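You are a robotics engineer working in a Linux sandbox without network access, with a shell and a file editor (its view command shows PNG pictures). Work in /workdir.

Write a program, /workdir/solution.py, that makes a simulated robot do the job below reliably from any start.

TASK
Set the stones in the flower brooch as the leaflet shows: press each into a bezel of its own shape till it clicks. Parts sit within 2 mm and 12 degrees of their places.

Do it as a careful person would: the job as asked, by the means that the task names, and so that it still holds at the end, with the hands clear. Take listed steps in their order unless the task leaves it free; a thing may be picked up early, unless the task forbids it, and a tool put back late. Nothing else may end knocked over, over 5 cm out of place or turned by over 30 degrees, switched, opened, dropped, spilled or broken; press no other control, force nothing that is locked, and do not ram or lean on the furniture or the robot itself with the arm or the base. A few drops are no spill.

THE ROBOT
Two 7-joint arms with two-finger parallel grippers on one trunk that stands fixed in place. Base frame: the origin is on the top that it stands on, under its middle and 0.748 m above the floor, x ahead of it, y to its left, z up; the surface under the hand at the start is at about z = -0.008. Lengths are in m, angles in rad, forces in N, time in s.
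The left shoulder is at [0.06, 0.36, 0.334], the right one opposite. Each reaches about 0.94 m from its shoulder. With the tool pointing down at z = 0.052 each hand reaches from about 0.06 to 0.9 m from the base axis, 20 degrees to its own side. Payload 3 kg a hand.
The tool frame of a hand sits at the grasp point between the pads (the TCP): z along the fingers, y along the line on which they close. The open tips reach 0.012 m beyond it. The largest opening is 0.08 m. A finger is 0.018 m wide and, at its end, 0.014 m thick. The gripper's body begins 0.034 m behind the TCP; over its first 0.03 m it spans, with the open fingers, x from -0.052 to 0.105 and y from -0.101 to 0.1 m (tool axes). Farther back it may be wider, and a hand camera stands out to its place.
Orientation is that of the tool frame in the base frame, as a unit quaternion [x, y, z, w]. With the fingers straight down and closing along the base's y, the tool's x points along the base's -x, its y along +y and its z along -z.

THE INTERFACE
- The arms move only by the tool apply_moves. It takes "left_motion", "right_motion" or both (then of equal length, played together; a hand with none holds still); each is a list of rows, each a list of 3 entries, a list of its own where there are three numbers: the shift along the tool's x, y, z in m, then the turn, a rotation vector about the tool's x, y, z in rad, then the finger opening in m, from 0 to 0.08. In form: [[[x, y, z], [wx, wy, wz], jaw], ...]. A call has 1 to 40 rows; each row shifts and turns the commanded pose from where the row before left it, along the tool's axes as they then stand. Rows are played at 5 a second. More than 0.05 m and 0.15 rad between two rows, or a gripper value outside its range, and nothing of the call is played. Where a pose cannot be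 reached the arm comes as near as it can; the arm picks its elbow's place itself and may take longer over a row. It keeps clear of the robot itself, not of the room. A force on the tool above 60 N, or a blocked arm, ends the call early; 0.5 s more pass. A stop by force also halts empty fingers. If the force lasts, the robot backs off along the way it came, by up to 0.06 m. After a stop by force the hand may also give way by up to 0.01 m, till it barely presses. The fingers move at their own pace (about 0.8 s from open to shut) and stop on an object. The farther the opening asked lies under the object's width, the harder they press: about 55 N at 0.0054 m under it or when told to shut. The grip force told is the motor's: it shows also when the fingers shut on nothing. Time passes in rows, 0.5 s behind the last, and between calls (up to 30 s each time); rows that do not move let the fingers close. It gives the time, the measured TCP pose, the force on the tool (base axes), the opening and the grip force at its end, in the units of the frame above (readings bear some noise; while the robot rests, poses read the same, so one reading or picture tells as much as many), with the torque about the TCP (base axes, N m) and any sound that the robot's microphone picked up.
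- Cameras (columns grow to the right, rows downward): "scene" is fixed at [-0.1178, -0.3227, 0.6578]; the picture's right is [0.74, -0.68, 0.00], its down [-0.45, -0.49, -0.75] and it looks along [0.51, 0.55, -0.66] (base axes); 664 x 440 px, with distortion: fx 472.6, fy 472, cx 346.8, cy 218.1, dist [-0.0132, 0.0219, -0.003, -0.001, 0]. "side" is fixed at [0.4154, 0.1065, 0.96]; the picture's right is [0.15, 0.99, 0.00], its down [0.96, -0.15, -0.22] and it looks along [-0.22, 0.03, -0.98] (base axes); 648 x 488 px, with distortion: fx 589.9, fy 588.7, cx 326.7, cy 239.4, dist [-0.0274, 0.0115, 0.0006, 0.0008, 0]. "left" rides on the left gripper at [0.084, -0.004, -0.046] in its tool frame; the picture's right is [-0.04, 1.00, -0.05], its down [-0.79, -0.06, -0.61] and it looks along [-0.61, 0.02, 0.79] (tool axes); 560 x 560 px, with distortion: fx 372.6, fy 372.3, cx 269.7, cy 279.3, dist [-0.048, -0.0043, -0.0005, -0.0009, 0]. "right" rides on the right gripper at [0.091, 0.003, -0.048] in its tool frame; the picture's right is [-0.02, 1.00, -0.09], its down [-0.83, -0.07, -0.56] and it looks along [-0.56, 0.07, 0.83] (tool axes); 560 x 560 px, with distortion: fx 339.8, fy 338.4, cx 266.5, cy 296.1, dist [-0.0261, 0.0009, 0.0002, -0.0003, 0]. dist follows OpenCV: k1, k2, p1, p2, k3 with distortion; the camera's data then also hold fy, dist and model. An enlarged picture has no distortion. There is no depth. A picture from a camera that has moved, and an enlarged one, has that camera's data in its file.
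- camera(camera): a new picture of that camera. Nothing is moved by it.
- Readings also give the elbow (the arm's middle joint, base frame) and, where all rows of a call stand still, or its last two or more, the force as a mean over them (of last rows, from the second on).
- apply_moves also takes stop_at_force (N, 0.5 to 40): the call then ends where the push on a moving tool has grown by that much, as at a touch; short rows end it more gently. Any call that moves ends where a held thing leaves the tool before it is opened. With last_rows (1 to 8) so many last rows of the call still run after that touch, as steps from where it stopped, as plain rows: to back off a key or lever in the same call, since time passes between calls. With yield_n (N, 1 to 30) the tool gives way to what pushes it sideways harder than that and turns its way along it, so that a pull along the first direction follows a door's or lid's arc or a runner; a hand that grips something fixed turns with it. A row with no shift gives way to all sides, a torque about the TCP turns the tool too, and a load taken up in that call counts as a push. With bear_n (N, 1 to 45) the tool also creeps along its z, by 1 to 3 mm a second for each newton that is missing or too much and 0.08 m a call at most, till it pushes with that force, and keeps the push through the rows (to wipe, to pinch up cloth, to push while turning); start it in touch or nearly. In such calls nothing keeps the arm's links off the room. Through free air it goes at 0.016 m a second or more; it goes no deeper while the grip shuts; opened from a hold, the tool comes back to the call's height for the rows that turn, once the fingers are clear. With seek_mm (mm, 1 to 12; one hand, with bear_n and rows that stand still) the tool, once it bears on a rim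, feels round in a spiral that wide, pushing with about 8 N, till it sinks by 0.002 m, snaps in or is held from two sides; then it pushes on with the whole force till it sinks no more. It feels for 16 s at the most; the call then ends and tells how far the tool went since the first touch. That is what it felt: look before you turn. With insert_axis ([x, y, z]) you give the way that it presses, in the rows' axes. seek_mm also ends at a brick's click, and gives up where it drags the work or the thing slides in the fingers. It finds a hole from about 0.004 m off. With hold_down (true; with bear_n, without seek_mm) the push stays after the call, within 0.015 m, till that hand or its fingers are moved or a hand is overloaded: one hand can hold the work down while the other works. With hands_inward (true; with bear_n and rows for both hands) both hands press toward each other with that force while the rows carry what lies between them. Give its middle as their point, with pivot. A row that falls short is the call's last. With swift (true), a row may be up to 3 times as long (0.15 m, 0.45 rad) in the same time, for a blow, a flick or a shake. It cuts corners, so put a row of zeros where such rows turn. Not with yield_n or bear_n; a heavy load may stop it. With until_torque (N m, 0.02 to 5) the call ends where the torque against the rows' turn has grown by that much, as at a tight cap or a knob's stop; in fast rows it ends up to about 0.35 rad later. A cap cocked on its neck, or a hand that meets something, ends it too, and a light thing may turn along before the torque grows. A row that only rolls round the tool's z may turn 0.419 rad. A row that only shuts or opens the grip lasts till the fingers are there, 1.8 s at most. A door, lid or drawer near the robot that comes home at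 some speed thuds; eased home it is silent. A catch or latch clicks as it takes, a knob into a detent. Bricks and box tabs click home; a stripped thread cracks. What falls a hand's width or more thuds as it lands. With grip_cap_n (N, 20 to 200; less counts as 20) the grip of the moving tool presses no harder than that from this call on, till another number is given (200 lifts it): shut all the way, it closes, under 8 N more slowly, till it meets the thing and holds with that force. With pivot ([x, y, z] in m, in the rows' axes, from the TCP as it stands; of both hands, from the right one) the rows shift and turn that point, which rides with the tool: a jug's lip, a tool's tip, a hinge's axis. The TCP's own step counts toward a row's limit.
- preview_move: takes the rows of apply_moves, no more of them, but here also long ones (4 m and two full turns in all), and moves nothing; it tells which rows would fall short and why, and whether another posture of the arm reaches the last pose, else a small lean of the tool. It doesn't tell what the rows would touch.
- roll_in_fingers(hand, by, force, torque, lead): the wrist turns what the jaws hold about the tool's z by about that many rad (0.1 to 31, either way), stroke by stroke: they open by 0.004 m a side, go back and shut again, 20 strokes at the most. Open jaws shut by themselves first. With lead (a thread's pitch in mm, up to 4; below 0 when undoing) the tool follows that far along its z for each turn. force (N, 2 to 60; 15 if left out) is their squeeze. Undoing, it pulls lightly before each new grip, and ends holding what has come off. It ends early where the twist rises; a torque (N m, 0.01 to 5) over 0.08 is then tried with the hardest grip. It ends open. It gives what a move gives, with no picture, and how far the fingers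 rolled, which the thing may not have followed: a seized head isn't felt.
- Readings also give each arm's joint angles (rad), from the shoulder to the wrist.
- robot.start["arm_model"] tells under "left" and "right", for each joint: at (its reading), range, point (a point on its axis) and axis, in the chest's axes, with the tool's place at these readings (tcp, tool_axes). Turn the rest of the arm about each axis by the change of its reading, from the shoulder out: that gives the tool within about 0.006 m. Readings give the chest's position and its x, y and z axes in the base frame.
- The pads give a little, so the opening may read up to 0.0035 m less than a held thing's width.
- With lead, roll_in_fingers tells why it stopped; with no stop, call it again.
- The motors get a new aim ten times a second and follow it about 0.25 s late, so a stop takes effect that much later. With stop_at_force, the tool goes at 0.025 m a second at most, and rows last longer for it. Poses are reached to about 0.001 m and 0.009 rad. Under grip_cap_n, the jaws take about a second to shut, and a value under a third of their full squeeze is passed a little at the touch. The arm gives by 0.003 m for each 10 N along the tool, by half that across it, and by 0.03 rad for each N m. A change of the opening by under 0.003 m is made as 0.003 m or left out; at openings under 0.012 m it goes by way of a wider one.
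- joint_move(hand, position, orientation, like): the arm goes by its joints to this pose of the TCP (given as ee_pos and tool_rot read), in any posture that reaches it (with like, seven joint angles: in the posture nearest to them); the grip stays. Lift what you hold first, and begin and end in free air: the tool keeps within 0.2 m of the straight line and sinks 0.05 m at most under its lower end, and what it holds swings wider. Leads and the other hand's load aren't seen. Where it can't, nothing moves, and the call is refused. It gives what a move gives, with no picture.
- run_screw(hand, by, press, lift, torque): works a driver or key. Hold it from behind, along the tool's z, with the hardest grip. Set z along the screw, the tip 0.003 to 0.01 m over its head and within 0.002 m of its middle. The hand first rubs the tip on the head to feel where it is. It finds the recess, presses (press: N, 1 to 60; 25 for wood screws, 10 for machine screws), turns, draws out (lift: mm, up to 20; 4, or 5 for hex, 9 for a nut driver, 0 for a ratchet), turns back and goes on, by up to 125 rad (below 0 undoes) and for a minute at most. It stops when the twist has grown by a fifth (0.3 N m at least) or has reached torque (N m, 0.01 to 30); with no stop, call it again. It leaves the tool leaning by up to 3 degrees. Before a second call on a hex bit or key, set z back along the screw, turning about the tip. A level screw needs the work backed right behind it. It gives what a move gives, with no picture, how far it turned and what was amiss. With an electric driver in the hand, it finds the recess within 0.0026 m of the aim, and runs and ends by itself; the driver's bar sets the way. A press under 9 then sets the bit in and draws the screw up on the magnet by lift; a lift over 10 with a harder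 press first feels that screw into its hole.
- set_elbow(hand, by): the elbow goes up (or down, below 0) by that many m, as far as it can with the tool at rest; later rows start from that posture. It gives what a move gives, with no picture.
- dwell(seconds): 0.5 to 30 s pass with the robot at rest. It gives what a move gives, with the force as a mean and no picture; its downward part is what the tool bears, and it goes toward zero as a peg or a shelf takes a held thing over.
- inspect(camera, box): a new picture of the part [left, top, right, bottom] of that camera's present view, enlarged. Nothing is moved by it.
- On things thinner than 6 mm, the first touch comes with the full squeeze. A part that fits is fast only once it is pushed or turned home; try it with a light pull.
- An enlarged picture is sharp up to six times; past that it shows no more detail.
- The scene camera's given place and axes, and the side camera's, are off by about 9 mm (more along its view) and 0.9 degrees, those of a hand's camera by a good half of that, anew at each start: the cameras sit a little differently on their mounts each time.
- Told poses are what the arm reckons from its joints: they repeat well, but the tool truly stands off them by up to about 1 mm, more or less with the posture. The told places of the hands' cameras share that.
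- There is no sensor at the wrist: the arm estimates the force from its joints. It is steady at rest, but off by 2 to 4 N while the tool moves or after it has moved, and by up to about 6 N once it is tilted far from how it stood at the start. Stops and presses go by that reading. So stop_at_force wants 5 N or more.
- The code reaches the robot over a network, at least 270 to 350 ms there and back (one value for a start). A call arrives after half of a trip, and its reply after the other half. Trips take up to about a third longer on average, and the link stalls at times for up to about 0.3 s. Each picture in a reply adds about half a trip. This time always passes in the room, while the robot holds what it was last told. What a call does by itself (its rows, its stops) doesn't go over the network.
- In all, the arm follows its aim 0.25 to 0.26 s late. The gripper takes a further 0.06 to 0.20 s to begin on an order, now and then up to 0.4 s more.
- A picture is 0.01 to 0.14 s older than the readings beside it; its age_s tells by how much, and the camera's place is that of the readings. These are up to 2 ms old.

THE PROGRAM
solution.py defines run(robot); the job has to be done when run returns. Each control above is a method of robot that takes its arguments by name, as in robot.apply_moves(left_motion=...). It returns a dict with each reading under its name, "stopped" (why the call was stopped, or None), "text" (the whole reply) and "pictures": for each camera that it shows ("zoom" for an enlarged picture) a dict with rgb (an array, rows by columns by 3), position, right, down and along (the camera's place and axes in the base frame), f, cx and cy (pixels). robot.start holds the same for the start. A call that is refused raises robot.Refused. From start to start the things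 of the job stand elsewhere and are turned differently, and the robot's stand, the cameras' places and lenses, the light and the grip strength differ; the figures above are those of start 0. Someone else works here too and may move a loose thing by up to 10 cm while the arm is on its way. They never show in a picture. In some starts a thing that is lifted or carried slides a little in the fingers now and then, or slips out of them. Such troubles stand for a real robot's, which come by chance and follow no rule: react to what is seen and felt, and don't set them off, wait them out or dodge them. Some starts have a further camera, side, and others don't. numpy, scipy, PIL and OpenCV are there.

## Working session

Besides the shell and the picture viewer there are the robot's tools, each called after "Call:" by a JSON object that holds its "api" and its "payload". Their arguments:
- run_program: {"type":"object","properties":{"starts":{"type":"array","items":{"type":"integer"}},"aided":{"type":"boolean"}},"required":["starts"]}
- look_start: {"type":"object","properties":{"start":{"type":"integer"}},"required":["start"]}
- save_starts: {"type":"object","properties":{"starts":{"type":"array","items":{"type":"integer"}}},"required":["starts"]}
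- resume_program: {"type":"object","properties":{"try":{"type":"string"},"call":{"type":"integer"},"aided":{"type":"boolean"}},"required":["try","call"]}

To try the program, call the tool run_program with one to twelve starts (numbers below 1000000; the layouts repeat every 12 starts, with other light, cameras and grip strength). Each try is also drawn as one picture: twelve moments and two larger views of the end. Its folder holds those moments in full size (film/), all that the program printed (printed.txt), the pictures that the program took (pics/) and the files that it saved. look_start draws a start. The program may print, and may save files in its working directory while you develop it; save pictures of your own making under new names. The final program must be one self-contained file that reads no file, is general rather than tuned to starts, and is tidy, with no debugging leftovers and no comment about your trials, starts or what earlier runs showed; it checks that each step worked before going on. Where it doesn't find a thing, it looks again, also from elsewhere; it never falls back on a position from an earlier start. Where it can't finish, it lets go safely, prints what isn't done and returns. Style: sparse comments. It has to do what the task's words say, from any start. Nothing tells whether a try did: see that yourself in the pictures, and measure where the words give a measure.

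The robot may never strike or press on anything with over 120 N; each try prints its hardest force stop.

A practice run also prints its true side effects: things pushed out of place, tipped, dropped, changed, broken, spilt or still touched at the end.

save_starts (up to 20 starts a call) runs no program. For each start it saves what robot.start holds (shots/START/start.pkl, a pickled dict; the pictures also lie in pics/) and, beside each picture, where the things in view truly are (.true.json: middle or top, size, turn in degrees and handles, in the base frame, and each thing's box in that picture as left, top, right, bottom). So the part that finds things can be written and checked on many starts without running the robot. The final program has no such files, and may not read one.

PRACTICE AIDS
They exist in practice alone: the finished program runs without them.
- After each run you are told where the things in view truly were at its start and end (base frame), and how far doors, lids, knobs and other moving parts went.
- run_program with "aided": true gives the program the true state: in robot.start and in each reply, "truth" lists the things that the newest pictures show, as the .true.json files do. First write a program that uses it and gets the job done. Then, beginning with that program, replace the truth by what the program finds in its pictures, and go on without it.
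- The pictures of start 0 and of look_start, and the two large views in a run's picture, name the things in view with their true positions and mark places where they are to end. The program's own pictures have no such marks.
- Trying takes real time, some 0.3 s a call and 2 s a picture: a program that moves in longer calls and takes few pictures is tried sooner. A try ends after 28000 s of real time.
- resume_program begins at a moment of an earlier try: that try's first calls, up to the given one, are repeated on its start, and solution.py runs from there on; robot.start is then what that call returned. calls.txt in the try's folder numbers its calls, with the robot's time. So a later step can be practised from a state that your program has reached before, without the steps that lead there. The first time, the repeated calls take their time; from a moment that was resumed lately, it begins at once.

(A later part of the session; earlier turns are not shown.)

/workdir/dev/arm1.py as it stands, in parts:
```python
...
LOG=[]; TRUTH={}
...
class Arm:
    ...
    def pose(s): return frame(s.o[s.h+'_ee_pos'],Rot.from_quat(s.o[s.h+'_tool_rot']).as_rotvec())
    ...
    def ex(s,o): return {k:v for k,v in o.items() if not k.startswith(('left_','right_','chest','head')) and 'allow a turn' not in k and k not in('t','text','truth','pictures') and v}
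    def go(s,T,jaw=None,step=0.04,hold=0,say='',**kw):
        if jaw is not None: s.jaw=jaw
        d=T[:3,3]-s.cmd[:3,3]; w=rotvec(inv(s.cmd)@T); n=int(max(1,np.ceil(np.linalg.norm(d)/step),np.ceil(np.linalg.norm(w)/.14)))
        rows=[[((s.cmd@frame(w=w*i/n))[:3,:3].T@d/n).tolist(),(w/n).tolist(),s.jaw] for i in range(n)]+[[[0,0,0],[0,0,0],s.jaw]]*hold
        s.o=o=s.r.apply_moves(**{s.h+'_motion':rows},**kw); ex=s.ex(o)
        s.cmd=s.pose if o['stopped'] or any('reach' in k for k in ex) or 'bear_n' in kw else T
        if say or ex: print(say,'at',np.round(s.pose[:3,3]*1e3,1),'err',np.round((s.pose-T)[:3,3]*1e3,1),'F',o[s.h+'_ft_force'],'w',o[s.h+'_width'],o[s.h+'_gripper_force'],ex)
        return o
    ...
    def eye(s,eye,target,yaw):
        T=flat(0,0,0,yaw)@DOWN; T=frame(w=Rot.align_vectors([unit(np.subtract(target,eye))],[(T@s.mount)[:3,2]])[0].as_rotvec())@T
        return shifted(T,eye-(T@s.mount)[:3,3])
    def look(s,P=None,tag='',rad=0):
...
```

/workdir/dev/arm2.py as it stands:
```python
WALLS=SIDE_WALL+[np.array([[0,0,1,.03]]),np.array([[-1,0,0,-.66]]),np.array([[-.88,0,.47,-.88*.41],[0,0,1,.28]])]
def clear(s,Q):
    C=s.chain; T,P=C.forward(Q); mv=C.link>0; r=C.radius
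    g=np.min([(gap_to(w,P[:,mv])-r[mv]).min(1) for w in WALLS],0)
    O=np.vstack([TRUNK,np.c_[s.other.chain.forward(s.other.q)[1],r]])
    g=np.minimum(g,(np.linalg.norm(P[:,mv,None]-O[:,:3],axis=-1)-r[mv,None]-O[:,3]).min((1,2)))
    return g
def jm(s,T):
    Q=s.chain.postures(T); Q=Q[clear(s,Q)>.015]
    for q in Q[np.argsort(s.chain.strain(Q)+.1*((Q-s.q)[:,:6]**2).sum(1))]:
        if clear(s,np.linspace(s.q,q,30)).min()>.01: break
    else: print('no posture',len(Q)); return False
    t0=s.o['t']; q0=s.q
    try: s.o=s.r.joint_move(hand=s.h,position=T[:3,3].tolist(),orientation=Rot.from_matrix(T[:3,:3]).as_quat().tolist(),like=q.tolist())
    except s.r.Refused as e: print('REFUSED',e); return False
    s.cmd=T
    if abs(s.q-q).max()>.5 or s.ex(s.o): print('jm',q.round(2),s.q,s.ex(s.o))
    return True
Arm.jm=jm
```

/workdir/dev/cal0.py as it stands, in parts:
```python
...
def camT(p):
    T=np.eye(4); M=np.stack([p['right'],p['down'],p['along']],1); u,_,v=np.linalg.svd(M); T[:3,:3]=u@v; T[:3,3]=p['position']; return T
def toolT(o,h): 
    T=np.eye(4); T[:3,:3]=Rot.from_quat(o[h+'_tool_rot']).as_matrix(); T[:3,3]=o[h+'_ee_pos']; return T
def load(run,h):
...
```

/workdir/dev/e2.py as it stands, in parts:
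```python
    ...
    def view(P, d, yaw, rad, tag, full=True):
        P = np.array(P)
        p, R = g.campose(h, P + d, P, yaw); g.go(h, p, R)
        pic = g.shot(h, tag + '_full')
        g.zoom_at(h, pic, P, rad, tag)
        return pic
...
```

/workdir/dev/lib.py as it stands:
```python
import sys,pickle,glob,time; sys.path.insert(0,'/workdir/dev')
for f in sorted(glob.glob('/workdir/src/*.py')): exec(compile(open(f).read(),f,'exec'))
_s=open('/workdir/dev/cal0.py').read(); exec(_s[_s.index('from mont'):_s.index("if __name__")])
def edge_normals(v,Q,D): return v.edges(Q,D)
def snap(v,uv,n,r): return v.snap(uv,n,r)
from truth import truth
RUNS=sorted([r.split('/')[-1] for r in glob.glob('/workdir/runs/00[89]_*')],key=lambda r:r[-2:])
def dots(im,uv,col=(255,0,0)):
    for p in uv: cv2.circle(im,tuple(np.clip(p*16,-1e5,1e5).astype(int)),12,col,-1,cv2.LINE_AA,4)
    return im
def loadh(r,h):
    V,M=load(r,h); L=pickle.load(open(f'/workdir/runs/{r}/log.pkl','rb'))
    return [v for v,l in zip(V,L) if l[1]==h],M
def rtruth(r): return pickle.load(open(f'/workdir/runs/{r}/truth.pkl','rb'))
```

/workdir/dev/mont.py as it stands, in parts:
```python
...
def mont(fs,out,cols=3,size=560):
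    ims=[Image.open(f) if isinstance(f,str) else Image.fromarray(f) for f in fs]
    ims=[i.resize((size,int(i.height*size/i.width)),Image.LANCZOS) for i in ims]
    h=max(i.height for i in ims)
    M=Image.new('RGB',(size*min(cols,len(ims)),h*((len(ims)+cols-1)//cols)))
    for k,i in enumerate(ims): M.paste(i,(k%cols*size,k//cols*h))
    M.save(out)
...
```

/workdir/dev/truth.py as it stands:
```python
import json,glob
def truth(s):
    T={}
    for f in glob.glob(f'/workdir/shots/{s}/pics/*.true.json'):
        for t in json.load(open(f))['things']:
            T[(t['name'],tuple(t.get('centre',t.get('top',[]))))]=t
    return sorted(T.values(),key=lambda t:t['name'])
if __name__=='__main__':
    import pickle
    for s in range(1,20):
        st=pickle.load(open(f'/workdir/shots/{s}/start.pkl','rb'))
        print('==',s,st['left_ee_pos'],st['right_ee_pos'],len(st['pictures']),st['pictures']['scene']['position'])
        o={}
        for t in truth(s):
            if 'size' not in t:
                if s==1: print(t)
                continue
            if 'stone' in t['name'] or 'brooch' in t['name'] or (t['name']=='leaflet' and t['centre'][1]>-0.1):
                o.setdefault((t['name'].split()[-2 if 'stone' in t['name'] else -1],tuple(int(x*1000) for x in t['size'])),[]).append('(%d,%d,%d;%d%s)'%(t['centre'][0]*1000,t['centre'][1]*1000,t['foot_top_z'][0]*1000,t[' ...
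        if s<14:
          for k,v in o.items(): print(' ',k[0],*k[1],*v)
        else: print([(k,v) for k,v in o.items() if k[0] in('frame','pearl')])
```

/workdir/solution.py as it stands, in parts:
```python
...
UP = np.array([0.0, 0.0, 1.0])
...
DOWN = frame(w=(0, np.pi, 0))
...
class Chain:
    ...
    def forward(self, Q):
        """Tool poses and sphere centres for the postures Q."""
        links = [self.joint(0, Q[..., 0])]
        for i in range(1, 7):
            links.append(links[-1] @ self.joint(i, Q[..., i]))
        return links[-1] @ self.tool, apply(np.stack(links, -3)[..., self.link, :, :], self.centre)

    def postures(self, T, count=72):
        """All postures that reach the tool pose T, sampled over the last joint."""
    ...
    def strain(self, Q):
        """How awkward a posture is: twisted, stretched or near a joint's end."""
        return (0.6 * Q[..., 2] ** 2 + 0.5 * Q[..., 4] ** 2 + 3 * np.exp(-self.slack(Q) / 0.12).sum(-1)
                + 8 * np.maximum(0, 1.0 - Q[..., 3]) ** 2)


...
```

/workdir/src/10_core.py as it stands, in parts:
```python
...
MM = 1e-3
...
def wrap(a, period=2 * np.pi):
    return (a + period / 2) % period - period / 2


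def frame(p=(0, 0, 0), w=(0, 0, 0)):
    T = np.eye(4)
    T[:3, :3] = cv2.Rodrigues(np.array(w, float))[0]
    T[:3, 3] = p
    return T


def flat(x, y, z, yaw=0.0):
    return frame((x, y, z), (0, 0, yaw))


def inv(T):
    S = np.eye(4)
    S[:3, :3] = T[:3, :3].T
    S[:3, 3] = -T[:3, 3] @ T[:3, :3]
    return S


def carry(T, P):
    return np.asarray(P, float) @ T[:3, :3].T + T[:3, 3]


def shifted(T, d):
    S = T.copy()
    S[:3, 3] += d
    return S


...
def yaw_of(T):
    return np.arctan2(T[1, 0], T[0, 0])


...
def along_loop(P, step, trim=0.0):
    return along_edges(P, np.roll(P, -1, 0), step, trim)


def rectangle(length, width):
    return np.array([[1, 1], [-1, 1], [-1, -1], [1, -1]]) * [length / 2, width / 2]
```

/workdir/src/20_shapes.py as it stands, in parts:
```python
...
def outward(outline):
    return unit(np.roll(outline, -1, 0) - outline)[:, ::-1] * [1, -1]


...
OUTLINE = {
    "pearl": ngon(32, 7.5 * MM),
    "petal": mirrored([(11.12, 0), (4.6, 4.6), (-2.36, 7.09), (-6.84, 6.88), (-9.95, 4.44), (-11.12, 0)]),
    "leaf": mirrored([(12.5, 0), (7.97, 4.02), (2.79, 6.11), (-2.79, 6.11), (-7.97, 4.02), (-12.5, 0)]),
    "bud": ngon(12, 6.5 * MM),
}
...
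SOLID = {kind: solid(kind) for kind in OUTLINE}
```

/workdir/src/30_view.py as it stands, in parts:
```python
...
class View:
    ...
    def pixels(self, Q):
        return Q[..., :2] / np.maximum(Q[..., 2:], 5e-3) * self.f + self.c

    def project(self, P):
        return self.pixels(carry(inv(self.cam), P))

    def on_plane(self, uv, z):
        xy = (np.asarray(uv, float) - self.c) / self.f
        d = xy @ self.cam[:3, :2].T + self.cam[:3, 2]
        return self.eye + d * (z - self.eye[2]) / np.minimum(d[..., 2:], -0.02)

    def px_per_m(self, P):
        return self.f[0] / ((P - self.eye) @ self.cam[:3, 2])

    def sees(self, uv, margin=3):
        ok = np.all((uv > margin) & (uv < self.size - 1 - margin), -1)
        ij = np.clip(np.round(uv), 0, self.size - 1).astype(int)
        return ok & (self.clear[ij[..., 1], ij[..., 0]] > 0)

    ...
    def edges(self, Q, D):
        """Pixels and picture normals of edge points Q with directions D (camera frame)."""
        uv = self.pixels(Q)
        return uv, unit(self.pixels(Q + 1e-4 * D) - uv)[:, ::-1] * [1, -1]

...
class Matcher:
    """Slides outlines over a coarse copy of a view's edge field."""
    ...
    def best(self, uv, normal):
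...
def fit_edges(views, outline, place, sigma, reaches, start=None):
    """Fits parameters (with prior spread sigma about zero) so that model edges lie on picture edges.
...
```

```bash
cd /workdir && cat >> src/20_shapes.py <<'E'
MIDDLE = {"pearl": (0, 0, 5.6 * MM), "petal": (-1.2 * MM, 0, 4.6 * MM), "leaf": (0, 0, 4.6 * MM), "bud": (0, 0, 4.6 * MM)}


def rests(kind):
    """The ways in which a stone can lie: its pose over the spot under its middle."""
    sides = outward(OUTLINE[kind])[{"pearl": [0], "petal": [1, 2, 7, 8], "leaf": [2], "bud": [0]}[kind]]
    turns = [np.eye(4), frame(w=(np.pi, 0, 0))]
    turns += [frame(w=(0, np.pi / 2, 0)) @ flat(0, 0, 0, -np.arctan2(n[1], n[0])) for n in sides]
    return [shifted(T, -np.append(carry(T, MIDDLE[kind])[:2], carry(T, SOLID[kind])[:, 2].min())) for T in turns]


RESTS = {kind: rests(kind) for kind in OUTLINE}
SYMMETRY = {"pearl": 24, "petal": 1, "leaf": 2, "bud": 12}

# In the leaflet's order: kind, x, y and turn, in the frame of the top of the block that carries the brooch.
BEZELS = ([("pearl", -24 * MM, 0, 0)]
          + [("petal", (-24 - 25.1 * np.cos(a)) * MM, -25.1 * np.sin(a) * MM, a) for a in np.radians([0, 72, 144, 216, 288])]
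          + [("leaf", 31 * MM, side * 17.5 * MM, side * np.radians(50)) for side in (1, -1)]
          + [("bud", 56 * MM, side * 13 * MM, 0) for side in (1, -1)])
FLOOR, RIM = 2.0 * MM, 4.5 * MM
BLOCK, BOARD = rectangle(0.16, 0.1), rectangle(0.39, 0.2) + (0, 0.02)
MAT_DEPTH, TABLE_DEPTH = 13.5 * MM, 25.5 * MM
E
cat > src/40_stones.py <<'E'


# ---------------------------------------------------------------- seeing stones

class Stone:
    def __init__(self, kind, pose, scale, quality=1.0):
        self.kind, self.pose, self.scale, self.quality = kind, pose, scale, quality

    @property
    def middle(self):
        return carry(self.pose, np.multiply(MIDDLE[self.kind], self.scale))

    @property
    def corners(self):
        return carry(self.pose, SOLID[self.kind] * self.scale)

    @property
    def tilt(self):
        return np.arccos(np.clip(self.pose[2, 2], -1, 1))

    def silhouette(self, T, view, step=0.6 * MM):
        P = SOLID[self.kind] * self.scale
        return along_loop(P[cv2.convexHull(view.pixels(carry(T, P)).astype(np.float32), returnPoints=False)[:, 0]], step)

    def moved(self, shift, turn=(0, 0, 0)):
        return Stone(self.kind, frame(self.middle + shift, turn) @ shifted(self.pose, -self.middle), self.scale)

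    def match(self, view, matcher):
        T = inv(view.cam) @ self.pose
        P, D = self.silhouette(T, view, MM)
        return matcher.best(*view.edges(carry(T, P), D @ T[:3, :3].T))

    def fitted(self, views, sigma, reach, axes=np.eye(3)):
        """The stone moved so that its silhouette lies on the views' edges; sigma is its freedom along and about axes."""
        def at(x):
            return self.moved(axes @ x[:3], axes @ x[3:])

        reach *= views[0].px_per_m(self.middle)
        x, share = fit_edges(views, self.silhouette, lambda x, view: inv(view.cam) @ at(x).pose, sigma,
                             np.geomspace(max(reach, 3), 2, 4))
        stone = at(x)
        stone.quality = share
        return stone


def recognise(view, spot, radius, scale, kinds=tuple(OUTLINE)):
    """Stones that could be lying within radius of the ground point spot, the likeliest first."""
    px = view.px_per_m(spot)
    matcher = Matcher(view, 0.4 * MM * px, radius * px)
    guesses = []
    for kind in kinds:
        for rest in RESTS[kind]:
            span = 2 * np.pi / (SYMMETRY[kind] if abs(rest[2, 2]) > 0.5 else 1)
            stones = [Stone(kind, flat(*spot, yaw) @ shifted(rest, rest[:3, 3] * (scale - 1)), scale)
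                      for yaw in np.arange(0, span - 0.01, np.radians(7.5))]
            scores, shifts = zip(*(stone.match(view, matcher) for stone in stones))
            guesses += [(score + 0.05 * (rest[2, 2] > 0.5), stone, shift)
                        for i, (score, stone, shift) in enumerate(zip(scores, stones, shifts))
                        if score >= max(scores[i - 1], scores[(i + 1) % len(scores)])]
    found = []
    for score, stone, shift in sorted(guesses, key=lambda g: -g[0])[:10]:
        stone = stone.moved(view.on_plane(view.project(stone.middle) + shift, stone.middle[2]) - stone.middle)
        lean = 0.01 if stone.tilt < 0.5 else 0.04
        found.append(stone.fitted([view], [MM, MM, 0.3 * MM, lean, lean, 0.1], 0.6 * MM))
        found[-1].score = score
    return sorted(found, key=lambda stone: -stone.quality - 0.05 * (stone.tilt < 0.5))
E
cat >> dev/lib.py <<'E'
CAL=pickle.load(open('/workdir/tmp/cal.pkl','rb'))
def loadc(r,h):
    V,M=loadh(r,h); x=CAL[r][h]; M=M@frame(x[:3],x[3:])
    for v in V: v.cam=v.tool@M
    return V
def sdraw(im,v,st,col=(255,0,0)):
    T=inv(v.cam)@st.pose; return dots(im,v.pixels(carry(T,st.silhouette(T,v,.0015)[0])),col)
def txt(im,s,y=14,sc=.45): cv2.putText(im,s,(2,y),0,sc,(0,0,0),3); cv2.putText(im,s,(2,y),0,sc,(255,255,255),1); return im
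def kind_of(t): return [k for k in OUTLINE if k in t['name']][0]
def tstones(r): return [t for t in rtruth(r) if 'stone' in t['name'] or 'brooch pearl' in t['name']]
E
cat > dev/s1.py <<'E'
exec(open('/workdir/dev/lib.py').read())
ims=[]; t0=time.time(); n=0
for r in RUNS:
    V=[v for v in loadc(r,'right') if v.tag=='stone']; out=[]
    for v,t in zip(V,tstones(r)):
        spot=np.array([*t['centre'][:2],t['foot_top_z'][0]]); uv=v.project(spot)
        if not v.sees(uv,40): continue
        F=recognise(v,spot,.01,CAL[r]['s']); b=F[0]; n+=1
        alt=max([f.quality for f in F if f.kind!=b.kind],default=0)
        e=np.linalg.norm(b.middle[:2]-spot[:2])*1e3; ey=np.degrees(wrap(yaw_of(b.pose)-np.radians(t['yaw']),2*np.pi/SYMMETRY[b.kind]))
        bad=b.kind!=kind_of(t) or e>3 or abs(np.degrees(b.tilt)-t['tilt'])>20 or (abs(ey)>8 and not t['tilt'])
        out.append('%s%.2f/%.2f%s'%(b.kind[:3],b.quality,alt,'!!' if bad else ''))
        if bad or b.quality<.6:
            im=sdraw(v.rgb.copy(),v,b); c=tuple(v.project(b.middle)); 
            ims+=[txt(cv2.resize(cv2.getRectSubPix(i,(130,130),c),(260,260)),'%s %s %s %.2f t%d'%(r[-2:],kind_of(t),b.kind,b.quality,np.degrees(b.tilt))) for i in(im,)]
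    print(r[-2:],*out)
print((time.time()-t0)/n,len(ims)); mont(ims[:24],'tmp/a.png',6,260)
E
export OMP_NUM_THREADS=1; time python dev/s1.py
```

```text
24 pet0.91/0.44 pet0.76/0.41 pet1.00/0.62 pet0.85/0.53 pet0.98/0.65 lea1.00/0.54 lea0.99/0.57 bud1.00/0.52 bud0.91/0.34 pea0.73/0.56
25 pet1.00/0.56 pet0.78/0.46 pet0.98/0.69 pet1.00/0.51 pet0.97/0.51 lea1.00/0.55 lea1.00/0.60 bud0.91/0.58 bud0.87/0.42 pea0.74/0.39!!
26 pet0.96/0.57 pet0.91/0.57 pet0.91/0.56 pet0.84/0.55 pet0.81/0.49 lea0.91/0.45 lea0.97/0.60 bud0.83/0.44 bud0.91/0.00 pea0.73/0.00!!
27 pet0.96/0.48 pet0.93/0.48 pet0.94/0.61 pet1.00/0.50 pet0.87/0.52 lea1.00/0.45 lea0.80/0.54 bud1.00/0.54 bud0.99/0.61 pea0.95/0.50
28 pet0.86/0.53 pet1.00/0.59 pet0.86/0.55 pet0.98/0.47 pet0.91/0.58 lea0.78/0.56 lea0.91/0.55 bud0.81/0.47 bud0.96/0.52 pea0.97/0.49
29 pet0.96/0.49 pet0.89/0.49 pet0.88/0.49 pet0.85/0.47 pet1.00/0.45 lea0.81/0.38 lea0.92/0.54 bud0.85/0.37 bud0.94/0.41 bud0.68/0.59!!
30 pet0.91/0.58 pet0.87/0.58 pet1.00/0.59!! pet0.91/0.58 pet0.97/0.55 lea0.97/0.58 lea1.00/0.50 bud1.00/0.39 bud0.95/0.00 pea1.00/0.00
31 pet1.00/0.59 pet1.00/0.53 pet1.00/0.64 pet0.79/0.55 pet1.00/0.56 lea0.89/0.55 lea1.00/0.54 bud0.64/0.51!! bud1.00/0.48 pea0.99/0.59
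32 pet0.88/0.60 pet1.00/0.48 pet0.99/0.62 pet0.94/0.51 pet0.96/0.48 lea0.99/0.60!! lea0.99/0.45 bud0.94/0.29 bud0.85/0.46 bud0.62/0.48!!
33 pet0.97/0.53 pet0.85/0.53 pet0.99/0.45 pet0.89/0.49 pet1.00/0.50 lea0.88/0.54 lea0.95/0.47 bud0.95/0.49 bud0.95/0.47 pea0.97/0.49
34 pet0.88/0.50 pet0.93/0.60 pet0.96/0.56 pet0.91/0.49 pet0.91/0.56 lea0.97/0.58 lea1.00/0.42 bud0.93/0.42 bud0.95/0.42 pea0.86/0.48
35 pet0.98/0.53 pet0.87/0.50 pet1.00/0.56 pet0.98/0.52 pet0.85/0.66!! lea1.00/0.44 lea0.95/0.59 bud0.83/0.46 bud0.99/0.46 pea0.53/0.47
0.3879881322383881 9
real	0m47.278s
user	0m46.385s
sys	0m0.501s
```

View /workdir/tmp/a.png

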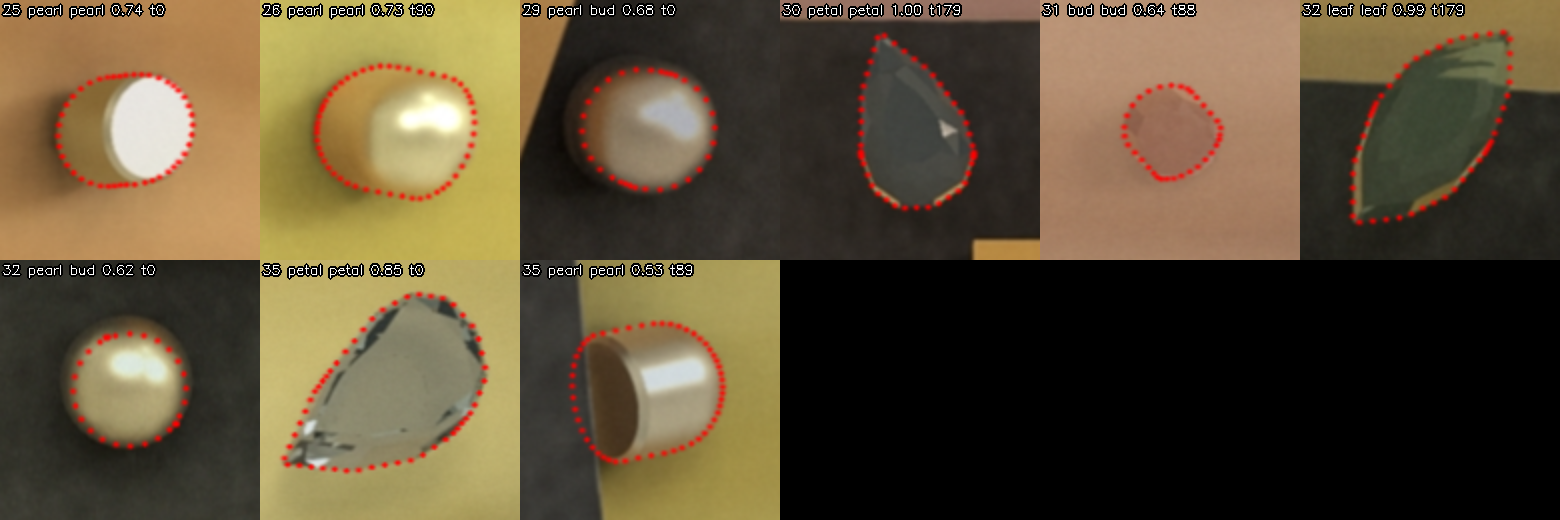

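```bash
cd /workdir && cat > dev/s2.py <<'E'
exec(open('/workdir/dev/lib.py').read())
for r in RUNS:
    for t in tstones(r):
        if t['tilt'] or (r[-2:]=='25' and 'pearl' in t['name']): print(r,t)
for s in range(20):
    for t in truth(s):
        if t.get('tilt') and 'tiara' not in t['name']: print(s,t)
    print(s,[ (t['name'],t['tilt']) for t in truth(s) if t.get('tilt') and 'tiara' in t['name']],end=' ')
E
python dev/s2.py
```

```text
008_start25 {'name': 'brooch pearl', 'centre': [0.266, 0.324, 0.005], 'size': [0.014, 0.014, 0.012], 'yaw': 145.0, 'tilt': 166, 'foot_top_z': [-0.003, 0.013]}
008_start35 {'name': 'blue petal stone', 'centre': [0.1, 0.193, 0.002], 'size': [0.024, 0.015, 0.011], 'yaw': -56.0, 'tilt': 180, 'foot_top_z': [-0.004, 0.007]}
008_start35 {'name': 'brooch pearl', 'centre': [0.305, 0.32, 0.004], 'size': [0.016, 0.016, 0.014], 'yaw': -160.0, 'tilt': 95, 'foot_top_z': [-0.009, 0.016]}
0 [] 1 {'name': 'brooch pearl', 'centre': [0.271, 0.339, 0.005], 'size': [0.014, 0.014, 0.012], 'yaw': 166.0, 'tilt': 95, 'foot_top_z': [-0.005, 0.016]}
1 [] 2 [] 3 [] 4 [] 5 [] 6 [] 7 [] 8 [] 9 [] 10 [] 11 {'name': 'blue petal stone', 'centre': [0.111, 0.194, 0.002], 'size': [0.024, 0.015, 0.011], 'yaw': -90.0, 'tilt': 90, 'foot_top_z': [-0.009, 0.014]}
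11 {'name': 'brooch pearl', 'centre': [0.305, 0.319, 0.004], 'size': [0.016, 0.016, 0.014], 'yaw': -160.0, 'tilt': 95, 'foot_top_z': [-0.009, 0.016]}
11 [] 12 [] 13 {'name': 'brooch pearl', 'centre': [0.272, 0.338, 0.005], 'size': [0.014, 0.014, 0.012], 'yaw': 172.0, 'tilt': 95, 'foot_top_z': [-0.005, 0.015]}
13 [] 14 [] 15 [] 16 [] 17 [] 18 [] 19 [] 
```

```bash
cd /workdir && cat > dev/e6.py <<'E'
def run(robot):
    L=Arm(robot,'left'); R=Arm(robot,'right'); L.other=R; R.other=L
    for a,p in {L:(.38,.55,.38),R:(.48,-.2,.42)}.items():
        a.go(flat(*a.cmd[:2,3],.38)@DOWN); a.go(flat(*p)@DOWN)
    print(L.mount[:3,3])
    L.jm(flat(.33,.5,.25,0)@DOWN); L.go(L.cmd,.02)
    c=carry(L.pose,[.02,0,-.06])
    if R.jm(R.eye(c+[0,-.45,0.02],c,-np.pi/2+np.pi)) or R.jm(R.eye(c+[0,-.45,0.02],c,-np.pi/2)): R.look(c,'side',.13); LOG[-1][4]['lp']=L.pose
    for yaw,tilts in((np.pi/2,(0,20,30,40,-30)),(-np.pi/2,(-40,-50,-60,-70))):
      for t in tilts:
        T=flat(.42,.55,.1,yaw)@DOWN@frame(w=(0,-np.radians(t),0))
        Q=L.chain.postures(T); Q=Q[(L.chain.forward(Q)[1][:,6:,2]-L.chain.radius[6:]).min(1)>.02]
        q=Q[(L.chain.strain(Q)+.1*((Q-L.q)**2).sum(1)).argmin()]
        try: L.o=robot.joint_move(hand='left',position=T[:3,3].tolist(),orientation=Rot.from_matrix(T[:3,:3]).as_quat().tolist(),like=q.tolist()); L.cmd=T
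        except robot.Refused as e: print(t,e); continue
        o=L.go(shifted(T,-UP*.12),step=.002,stop_at_force=6)
        print('tilt',t,'xaxis z',round(T[2,0],2),o['left_ee_pos'],o['left_ft_force']); L.go(shifted(T,UP*.05))
    pickle.dump(LOG,open('log.pkl','wb'))
E
cat src/*.py dev/arm1.py dev/arm2.py dev/e6.py | sed 's/if say or ex: print/if say: print/' > solution.py
```

```text
(no output)
```

Call:
{"api": "run_program", "payload": {"starts": [0], "aided": true}}

```text
start 0: the program crashed; ended at 18 s after 10 calls; force stops 0; side effects: none; picture: runs/010_start0/film.png
truly, at the start (base frame, m): blue petal stone middle [0.447, 0.024, -0.003], turned -119.0 degrees; blue petal stone middle [0.103, 0.241, -0.003], turned -159.0 degrees; blue petal stone middle [0.351, -0.029, 0.009], turned -164.0 degrees; blue petal stone middle [0.418, 0.073, -0.003], turned -164.0 degrees; blue petal stone middle [0.349, 0.188, 0.009], turned 92.0 degrees; green leaf stone middle [0.356, 0.083, 0.009], turned -124.0 degrees; green leaf stone middle [0.365, 0.276, 0.009], turned -146.0 degrees; pink bud stone middle [0.218, 0.045, 0.009], turned 146.0 degrees; pink bud stone middle [0.107, -0.045, -0.003], turned -47.0 degrees; brooch pearl middle [0.215, 0.204, 0.011], turned -60.0 degrees; leaflet middle [0.579, 0.139, 0.127], turned -87.0 degrees; pink tiara crystal middle [0.389, -0.178, 0.008], turned -46.0 degrees; green tiara crystal middle [0.393, -0.226, 0.008], turned -66.0 degrees; brooch frame middle [0.278, 0.115, 0.018], turned -86.0 degrees; round tiara pearl middle [0.303, -0.189, 0.009], turned -86.0 degrees; round tiara pearl middle [0.349, -0.23, 0.009], turned -86.0 degrees
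truly, at the end (base frame, m): blue petal stone middle [0.447, 0.024, -0.003], turned -119.0 degrees; blue petal stone middle [0.103, 0.241, -0.003], turned -159.0 degrees; blue petal stone middle [0.351, -0.029, 0.009], turned -164.0 degrees; blue petal stone middle [0.418, 0.073, -0.003], turned -164.0 degrees; blue petal stone middle [0.349, 0.188, 0.009], turned 92.0 degrees; green leaf stone middle [0.356, 0.083, 0.009], turned -124.0 degrees; green leaf stone middle [0.365, 0.276, 0.009], turned -146.0 degrees; pink bud stone middle [0.218, 0.045, 0.009], turned 146.0 degrees; pink bud stone middle [0.107, -0.045, -0.003], turned -47.0 degrees; brooch pearl middle [0.215, 0.204, 0.011], turned -60.0 degrees; purple cloth middle [0.423, 0.726, 0.015], its own corners [[0.414, 0.737, -0.008], [0.392, 0.629, 0.004], [0.386, 0.68, 0.048], [0.488, 0.845, -0.008]], 26% lying open; brooch frame middle [0.278, 0.115, 0.018], turned -86.0 degrees; black project board middle [0.299, 0.117, 0.005], turned -86.0 degrees; leaflet middle [0.579, 0.139, 0.127], turned -87.0 degrees
[ 0.084  -0.0027 -0.045 ]
Traceback (most recent call last):
  File "solution.py", line 575, in run
    o=L.go(shifted(T,-UP*.12),step=.002,stop_at_force=6)
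  File "solution.py", line 518, in go
    s.o=o=s.r.apply_moves(**{s.h+'_motion':rows},**kw); ex=s.ex(o)
          ~~~~~~~~~~~~~~~^^^^^^^^^^^^^^^^^^^^^^^^^^^^^
Refused: the rows must be a list of 1 to 40 entries
```

```bash
cd /workdir && sed -i 's/step=.002,/step=.0031,/; s/flat(.42,.55,.1,yaw)/flat(.47,.48,.1,yaw)/' dev/e6.py && cat src/*.py dev/arm1.py dev/arm2.py dev/e6.py | sed 's/if say or ex: print/if say: print/' > solution.py
```

```text
(no output)
```

Call:
{"api": "run_program", "payload": {"starts": [0], "aided": true}}

```text
start 0: the program ran to its end; ended at 107 s after 33 calls; force stops 0; side effects: none; picture: runs/011_start0/film.png
truly, at the start (base frame, m): blue petal stone middle [0.447, 0.024, -0.003], turned -119.0 degrees; blue petal stone middle [0.103, 0.241, -0.003], turned -159.0 degrees; blue petal stone middle [0.351, -0.029, 0.009], turned -164.0 degrees; blue petal stone middle [0.418, 0.073, -0.003], turned -164.0 degrees; blue petal stone middle [0.349, 0.188, 0.009], turned 92.0 degrees; green leaf stone middle [0.356, 0.083, 0.009], turned -124.0 degrees; green leaf stone middle [0.365, 0.276, 0.009], turned -146.0 degrees; pink bud stone middle [0.218, 0.045, 0.009], turned 146.0 degrees; pink bud stone middle [0.107, -0.045, -0.003], turned -47.0 degrees; brooch pearl middle [0.215, 0.204, 0.011], turned -60.0 degrees; leaflet middle [0.579, 0.139, 0.127], turned -87.0 degrees; pink tiara crystal middle [0.389, -0.178, 0.008], turned -46.0 degrees; green tiara crystal middle [0.393, -0.226, 0.008], turned -66.0 degrees; brooch frame middle [0.278, 0.115, 0.018], turned -86.0 degrees; round tiara pearl middle [0.303, -0.189, 0.009], turned -86.0 degrees; round tiara pearl middle [0.349, -0.23, 0.009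], turned -86.0 degrees
truly, at the end (base frame, m): blue petal stone middle [0.447, 0.024, -0.003], turned -119.0 degrees; blue petal stone middle [0.103, 0.241, -0.003], turned -159.0 degrees; blue petal stone middle [0.351, -0.029, 0.009], turned -164.0 degrees; blue petal stone middle [0.418, 0.073, -0.003], turned -164.0 degrees; blue petal stone middle [0.349, 0.188, 0.009], turned 92.0 degrees; green leaf stone middle [0.356, 0.083, 0.009], turned -124.0 degrees; green leaf stone middle [0.365, 0.276, 0.009], turned -146.0 degrees; pink bud stone middle [0.218, 0.045, 0.009], turned 146.0 degrees; pink bud stone middle [0.107, -0.045, -0.003], turned -47.0 degrees; brooch pearl middle [0.215, 0.204, 0.011], turned -60.0 degrees; purple cloth middle [0.423, 0.726, 0.015], its own corners [[0.414, 0.737, -0.008], [0.392, 0.629, 0.004], [0.386, 0.68, 0.048], [0.488, 0.845, -0.008]], 26% lying open; brooch frame middle [0.278, 0.115, 0.018], turned -86.0 degrees; black project board middle [0.299, 0.117, 0.005], turned -86.0 degrees; leaflet middle [0.587, 0.12, 0.127], turned -87.0 degrees
[ 0.084  -0.0027 -0.045 ]
tilt 0 xaxis z -0.0 [0.4704, 0.4798, 0.0039] [-0.3, -1.8, -1.3]
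tilt 20 xaxis z -0.34 [0.4696, 0.4788, 0.0063] [0.7, -1.5, -2.1]
tilt 30 xaxis z -0.5 [0.4703, 0.4806, 0.0066] [-0.5, -0.2, -0.5]
40 it found no way there; nothing moved
tilt -30 xaxis z 0.5 [0.47, 0.4775, 0.007] [0.9, -1.5, 0.5]
tilt -40 xaxis z 0.64 [0.4702, 0.48, 0.007] [-1.2, 1.8, -0.5]
tilt -50 xaxis z 0.77 [0.4707, 0.4797, 0.0066] [-0.2, -0.4, 0.2]
tilt -60 xaxis z 0.87 [0.4695, 0.4785, 0.0137] [-0.7, 2.0, -0.5]
tilt -70 xaxis z 0.94 [0.4701, 0.4816, 0.0249] [-2.5, 2.2, 0.4]
```

```bash
cd /workdir && cat > dev/h1.py <<'E'
exec(open('/workdir/dev/lib.py').read())
V,M=load('011_start0','right'); v=V[0]; x=np.load('tmp/cal0.npy'); v.cam=v.tool@M@frame(x[:3],x[3:6]); T=v.o['lp']; im=cv2.resize(v.rgb,None,fx=1.6,fy=1.6)
for X in np.arange(-.06,.121,.02):
    for Z in np.arange(-.14,.021,.02):
        p=v.project(carry(T,[X,0,Z]))*1.6; cv2.circle(im,tuple(p.astype(int)),2,(255,0,0) if abs(X)>1e-6 and abs(Z)>1e-6 else (0,0,255),-1)
print(carry(inv(T),v.eye)); mont([im],'tmp/a.png',1,896)
for s in range(20):
    st=pickle.load(open(f'shots/{s}/start.pkl','rb'))
    for h in('left','right'):
        m=inv(toolT(st,h))@camT(st['pictures'][h]); print((m[:3,3]*1e3).round(),round(np.degrees(np.arctan2(-m[0,2],m[2,2]))),round(st['pictures'][h]['f']),end=' | ')
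    if s%2: print()
E
python dev/h1.py
```

```text
[ 0.018 -0.45  -0.076]
[ 84.  -3. -45.] 38 373 | [ 90.   4. -48.] 34 340 | [ 88.   1. -43.] 38 314 | [ 88.  -4. -44.] 36 316 | 
[ 87.   3. -46.] 39 393 | [ 90.   4. -44.] 36 365 | [ 91.  -4. -42.] 35 338 | [ 89.   4. -48.] 38 341 | 
[ 90.  -2. -43.] 35 326 | [ 87.   3. -47.] 30 400 | [ 90.   3. -45.] 29 307 | [ 86.  -5. -48.] 38 360 | 
[ 89.   2. -43.] 36 332 | [ 86.  -5. -43.] 33 354 | [ 91.   3. -44.] 35 337 | [ 91.   7. -46.] 36 346 | 
[ 87.  -1. -45.] 38 343 | [ 87.   3. -44.] 30 314 | [ 82.  -5. -42.] 36 311 | [ 84.  -1. -48.] 38 353 | 
[ 87.   2. -47.] 32 380 | [ 88.   2. -47.] 30 371 | [ 93.   6. -47.] 37 341 | [ 92.  -4. -47.] 30 328 | 
[ 90.   3. -46.] 30 341 | [ 89.   7. -49.] 33 353 | [ 92.   5. -48.] 36 359 | [ 91.  -1. -46.] 31 375 | 
[ 83.   1. -44.] 30 374 | [ 86.  -5. -47.] 36 337 | [ 84.   1. -45.] 34 399 | [ 85.   5. -48.] 38 368 | 
[ 85.  -5. -45.] 34 334 | [ 87.   3. -46.] 32 320 | [ 85.  -2. -42.] 35 339 | [ 90.   5. -45.] 37 370 | 
[ 86.   2. -46.] 31 363 | [ 84.   3. -44.] 36 330 | [ 87.  -0. -44.] 35 291 | [ 88.  -2. -49.] 34 328 | 
```

View /workdir/tmp/a.png

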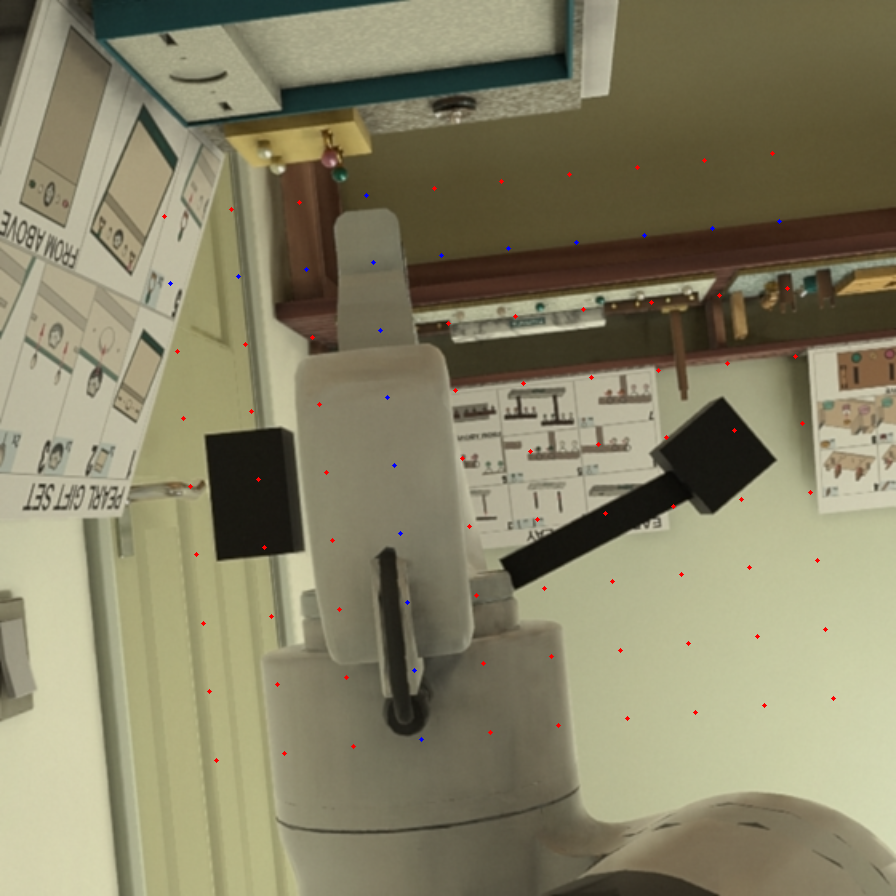

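```bash
cd /workdir && cat > dev/e7.py <<'E'
def run(robot):
    L=Arm(robot,'left'); R=Arm(robot,'right'); L.other=R; R.other=L
    for a,p in {L:(.38,.62,.38),R:(.35,0,.3)}.items():
        a.go(flat(*a.cmd[:2,3],.38)@DOWN); a.go(flat(*p)@DOWN)
    R.go(R.cmd,.02)
    def jm(T,tag):
        Q=R.chain.postures(T); q=Q[(R.chain.strain(Q)+.1*((Q-R.q)**2).sum(1)).argmin()]; t=R.o['t']; dq=abs(q-R.q).max()
        try: R.o=robot.joint_move(hand='right',position=T[:3,3].tolist(),orientation=Rot.from_matrix(T[:3,:3]).as_quat().tolist(),like=q.tolist()); R.cmd=T; print(tag,'ok',round(dq,2),round(R.o['t']-t,1),((R.pose-T)[:3,3]*1e3).round(1),R.ex(R.o))
        except robot.Refused as e: print(tag,e)
    for h in(100,40,20,10,5,2,-2): jm(flat(.15,.06,.004+h*MM)@DOWN,'table%d'%h)
    jm(flat(.15,.06,.06)@DOWN,'up'); jm(flat(.28,.11,.05,1)@DOWN,'block'); jm(flat(.4,.33,.05,-1)@DOWN,'far'); jm(flat(.28,.11,.05,1)@DOWN,'block'); jm(flat(.25,-.15,.05,1)@DOWN,'near'); jm(flat(.4,.33,.05,-1)@DOWN,'far')
    for x in(.45,.49,.51,.52,.53,.535): jm(flat(x,.14,.11)@DOWN,'leaflet%.3f'%x)
E
cat src/*.py dev/arm1.py dev/arm2.py dev/e7.py | sed 's/if say or ex: print/if say: print/' > solution.py
```

```text
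(no output)
```

Call:
{"api": "run_program", "payload": {"starts": [0], "aided": true}}

```text
start 0: the program ran to its end; ended at 45 s after 24 calls; force stops 0; side effects: brooch leaflet is still touched; picture: runs/012_start0/film.png
truly, at the start (base frame, m): blue petal stone middle [0.447, 0.024, -0.003], turned -119.0 degrees; blue petal stone middle [0.103, 0.241, -0.003], turned -159.0 degrees; blue petal stone middle [0.351, -0.029, 0.009], turned -164.0 degrees; blue petal stone middle [0.418, 0.073, -0.003], turned -164.0 degrees; blue petal stone middle [0.349, 0.188, 0.009], turned 92.0 degrees; green leaf stone middle [0.356, 0.083, 0.009], turned -124.0 degrees; green leaf stone middle [0.365, 0.276, 0.009], turned -146.0 degrees; pink bud stone middle [0.218, 0.045, 0.009], turned 146.0 degrees; pink bud stone middle [0.107, -0.045, -0.003], turned -47.0 degrees; brooch pearl middle [0.215, 0.204, 0.011], turned -60.0 degrees; leaflet middle [0.579, 0.139, 0.127], turned -87.0 degrees; pink tiara crystal middle [0.389, -0.178, 0.008], turned -46.0 degrees; green tiara crystal middle [0.393, -0.226, 0.008], turned -66.0 degrees; brooch frame middle [0.278, 0.115, 0.018], turned -86.0 degrees; round tiara pearl middle [0.303, -0.189, 0.009], turned -86.0 degrees; round tiara pearl middle [0.349, -0.23, 0.009], turned -86.0 degrees
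truly, at the end (base frame, m): blue petal stone middle [0.447, 0.024, -0.003], turned -119.0 degrees; blue petal stone middle [0.103, 0.241, -0.003], turned -159.0 degrees; blue petal stone middle [0.351, -0.029, 0.009], turned -164.0 degrees; blue petal stone middle [0.418, 0.073, -0.003], turned -164.0 degrees; blue petal stone middle [0.349, 0.188, 0.009], turned 92.0 degrees; green leaf stone middle [0.356, 0.083, 0.009], turned -124.0 degrees; green leaf stone middle [0.365, 0.276, 0.009], turned -146.0 degrees; pink bud stone middle [0.225, -0.03, 0.009], turned 145.0 degrees; pink bud stone middle [0.107, -0.045, -0.003], turned -47.0 degrees; brooch pearl middle [0.215, 0.204, 0.011], turned -60.0 degrees; leaflet middle [0.594, 0.14, 0.127], turned -88.0 degrees; black project board middle [0.299, 0.117, 0.005], turned -86.0 degrees; brooch frame middle [0.278, 0.115, 0.018], turned -86.0 degrees; purple cloth middle [0.423, 0.726, 0.015], its own corners [[0.414, 0.737, -0.008], [0.392, 0.629, 0.004], [0.386, 0.68, 0.048], [0.488, 0.845, -0.008]], 26% lying open
table100 ok 0.72 2.2 [0.  0.  0.3] {}
table40 ok 0.19 1.5 [-0.5  0.  -0.3] {}
table20 ok 0.07 1.2 [ 0.4  0.3 -0.1] {}
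table10 ok 0.03 1.2 [0.4 0.3 0.2] {}
table5 ok 0.03 1.1 [ 0.1 -0.1 -0.3] {}
table2 ok 0.03 1.1 [0.5 0.2 0.2] {}
table-2 ok 0.03 1.0 [0.1 0.2 2.1] {}
up ok 0.19 1.5 [ 0.1 -0.6  0.1] {}
block ok 1.18 2.7 [0.3 0.4 0.4] {}
far ok 1.7 3.4 [-0.4  0.  -0.1] {}
block ok 1.8 3.4 [0.  0.5 0.3] {}
near ok 0.95 2.3 [ 0.3 -0.3  0.2] {}
far ok 2.71 4.7 [-0.3  0.3 -0.5] {}
leaflet0.450 ok 1.0 2.4 [-0.1 -0.2  0.3] {}
leaflet0.490 ok 0.13 1.3 [ 0.3  0.  -0.4] {}
leaflet0.510 ok 0.11 1.3 [-0.1  0.  -0.4] {}
leaflet0.520 ok 0.03 1.2 [-0.3  0.2  0.4] {}
leaflet0.530 ok 0.03 1.1 [-0.2  0.6  0.6] {}
leaflet0.535 ok 0.02 1.2 [-0.4  0.   0.3] {}
```

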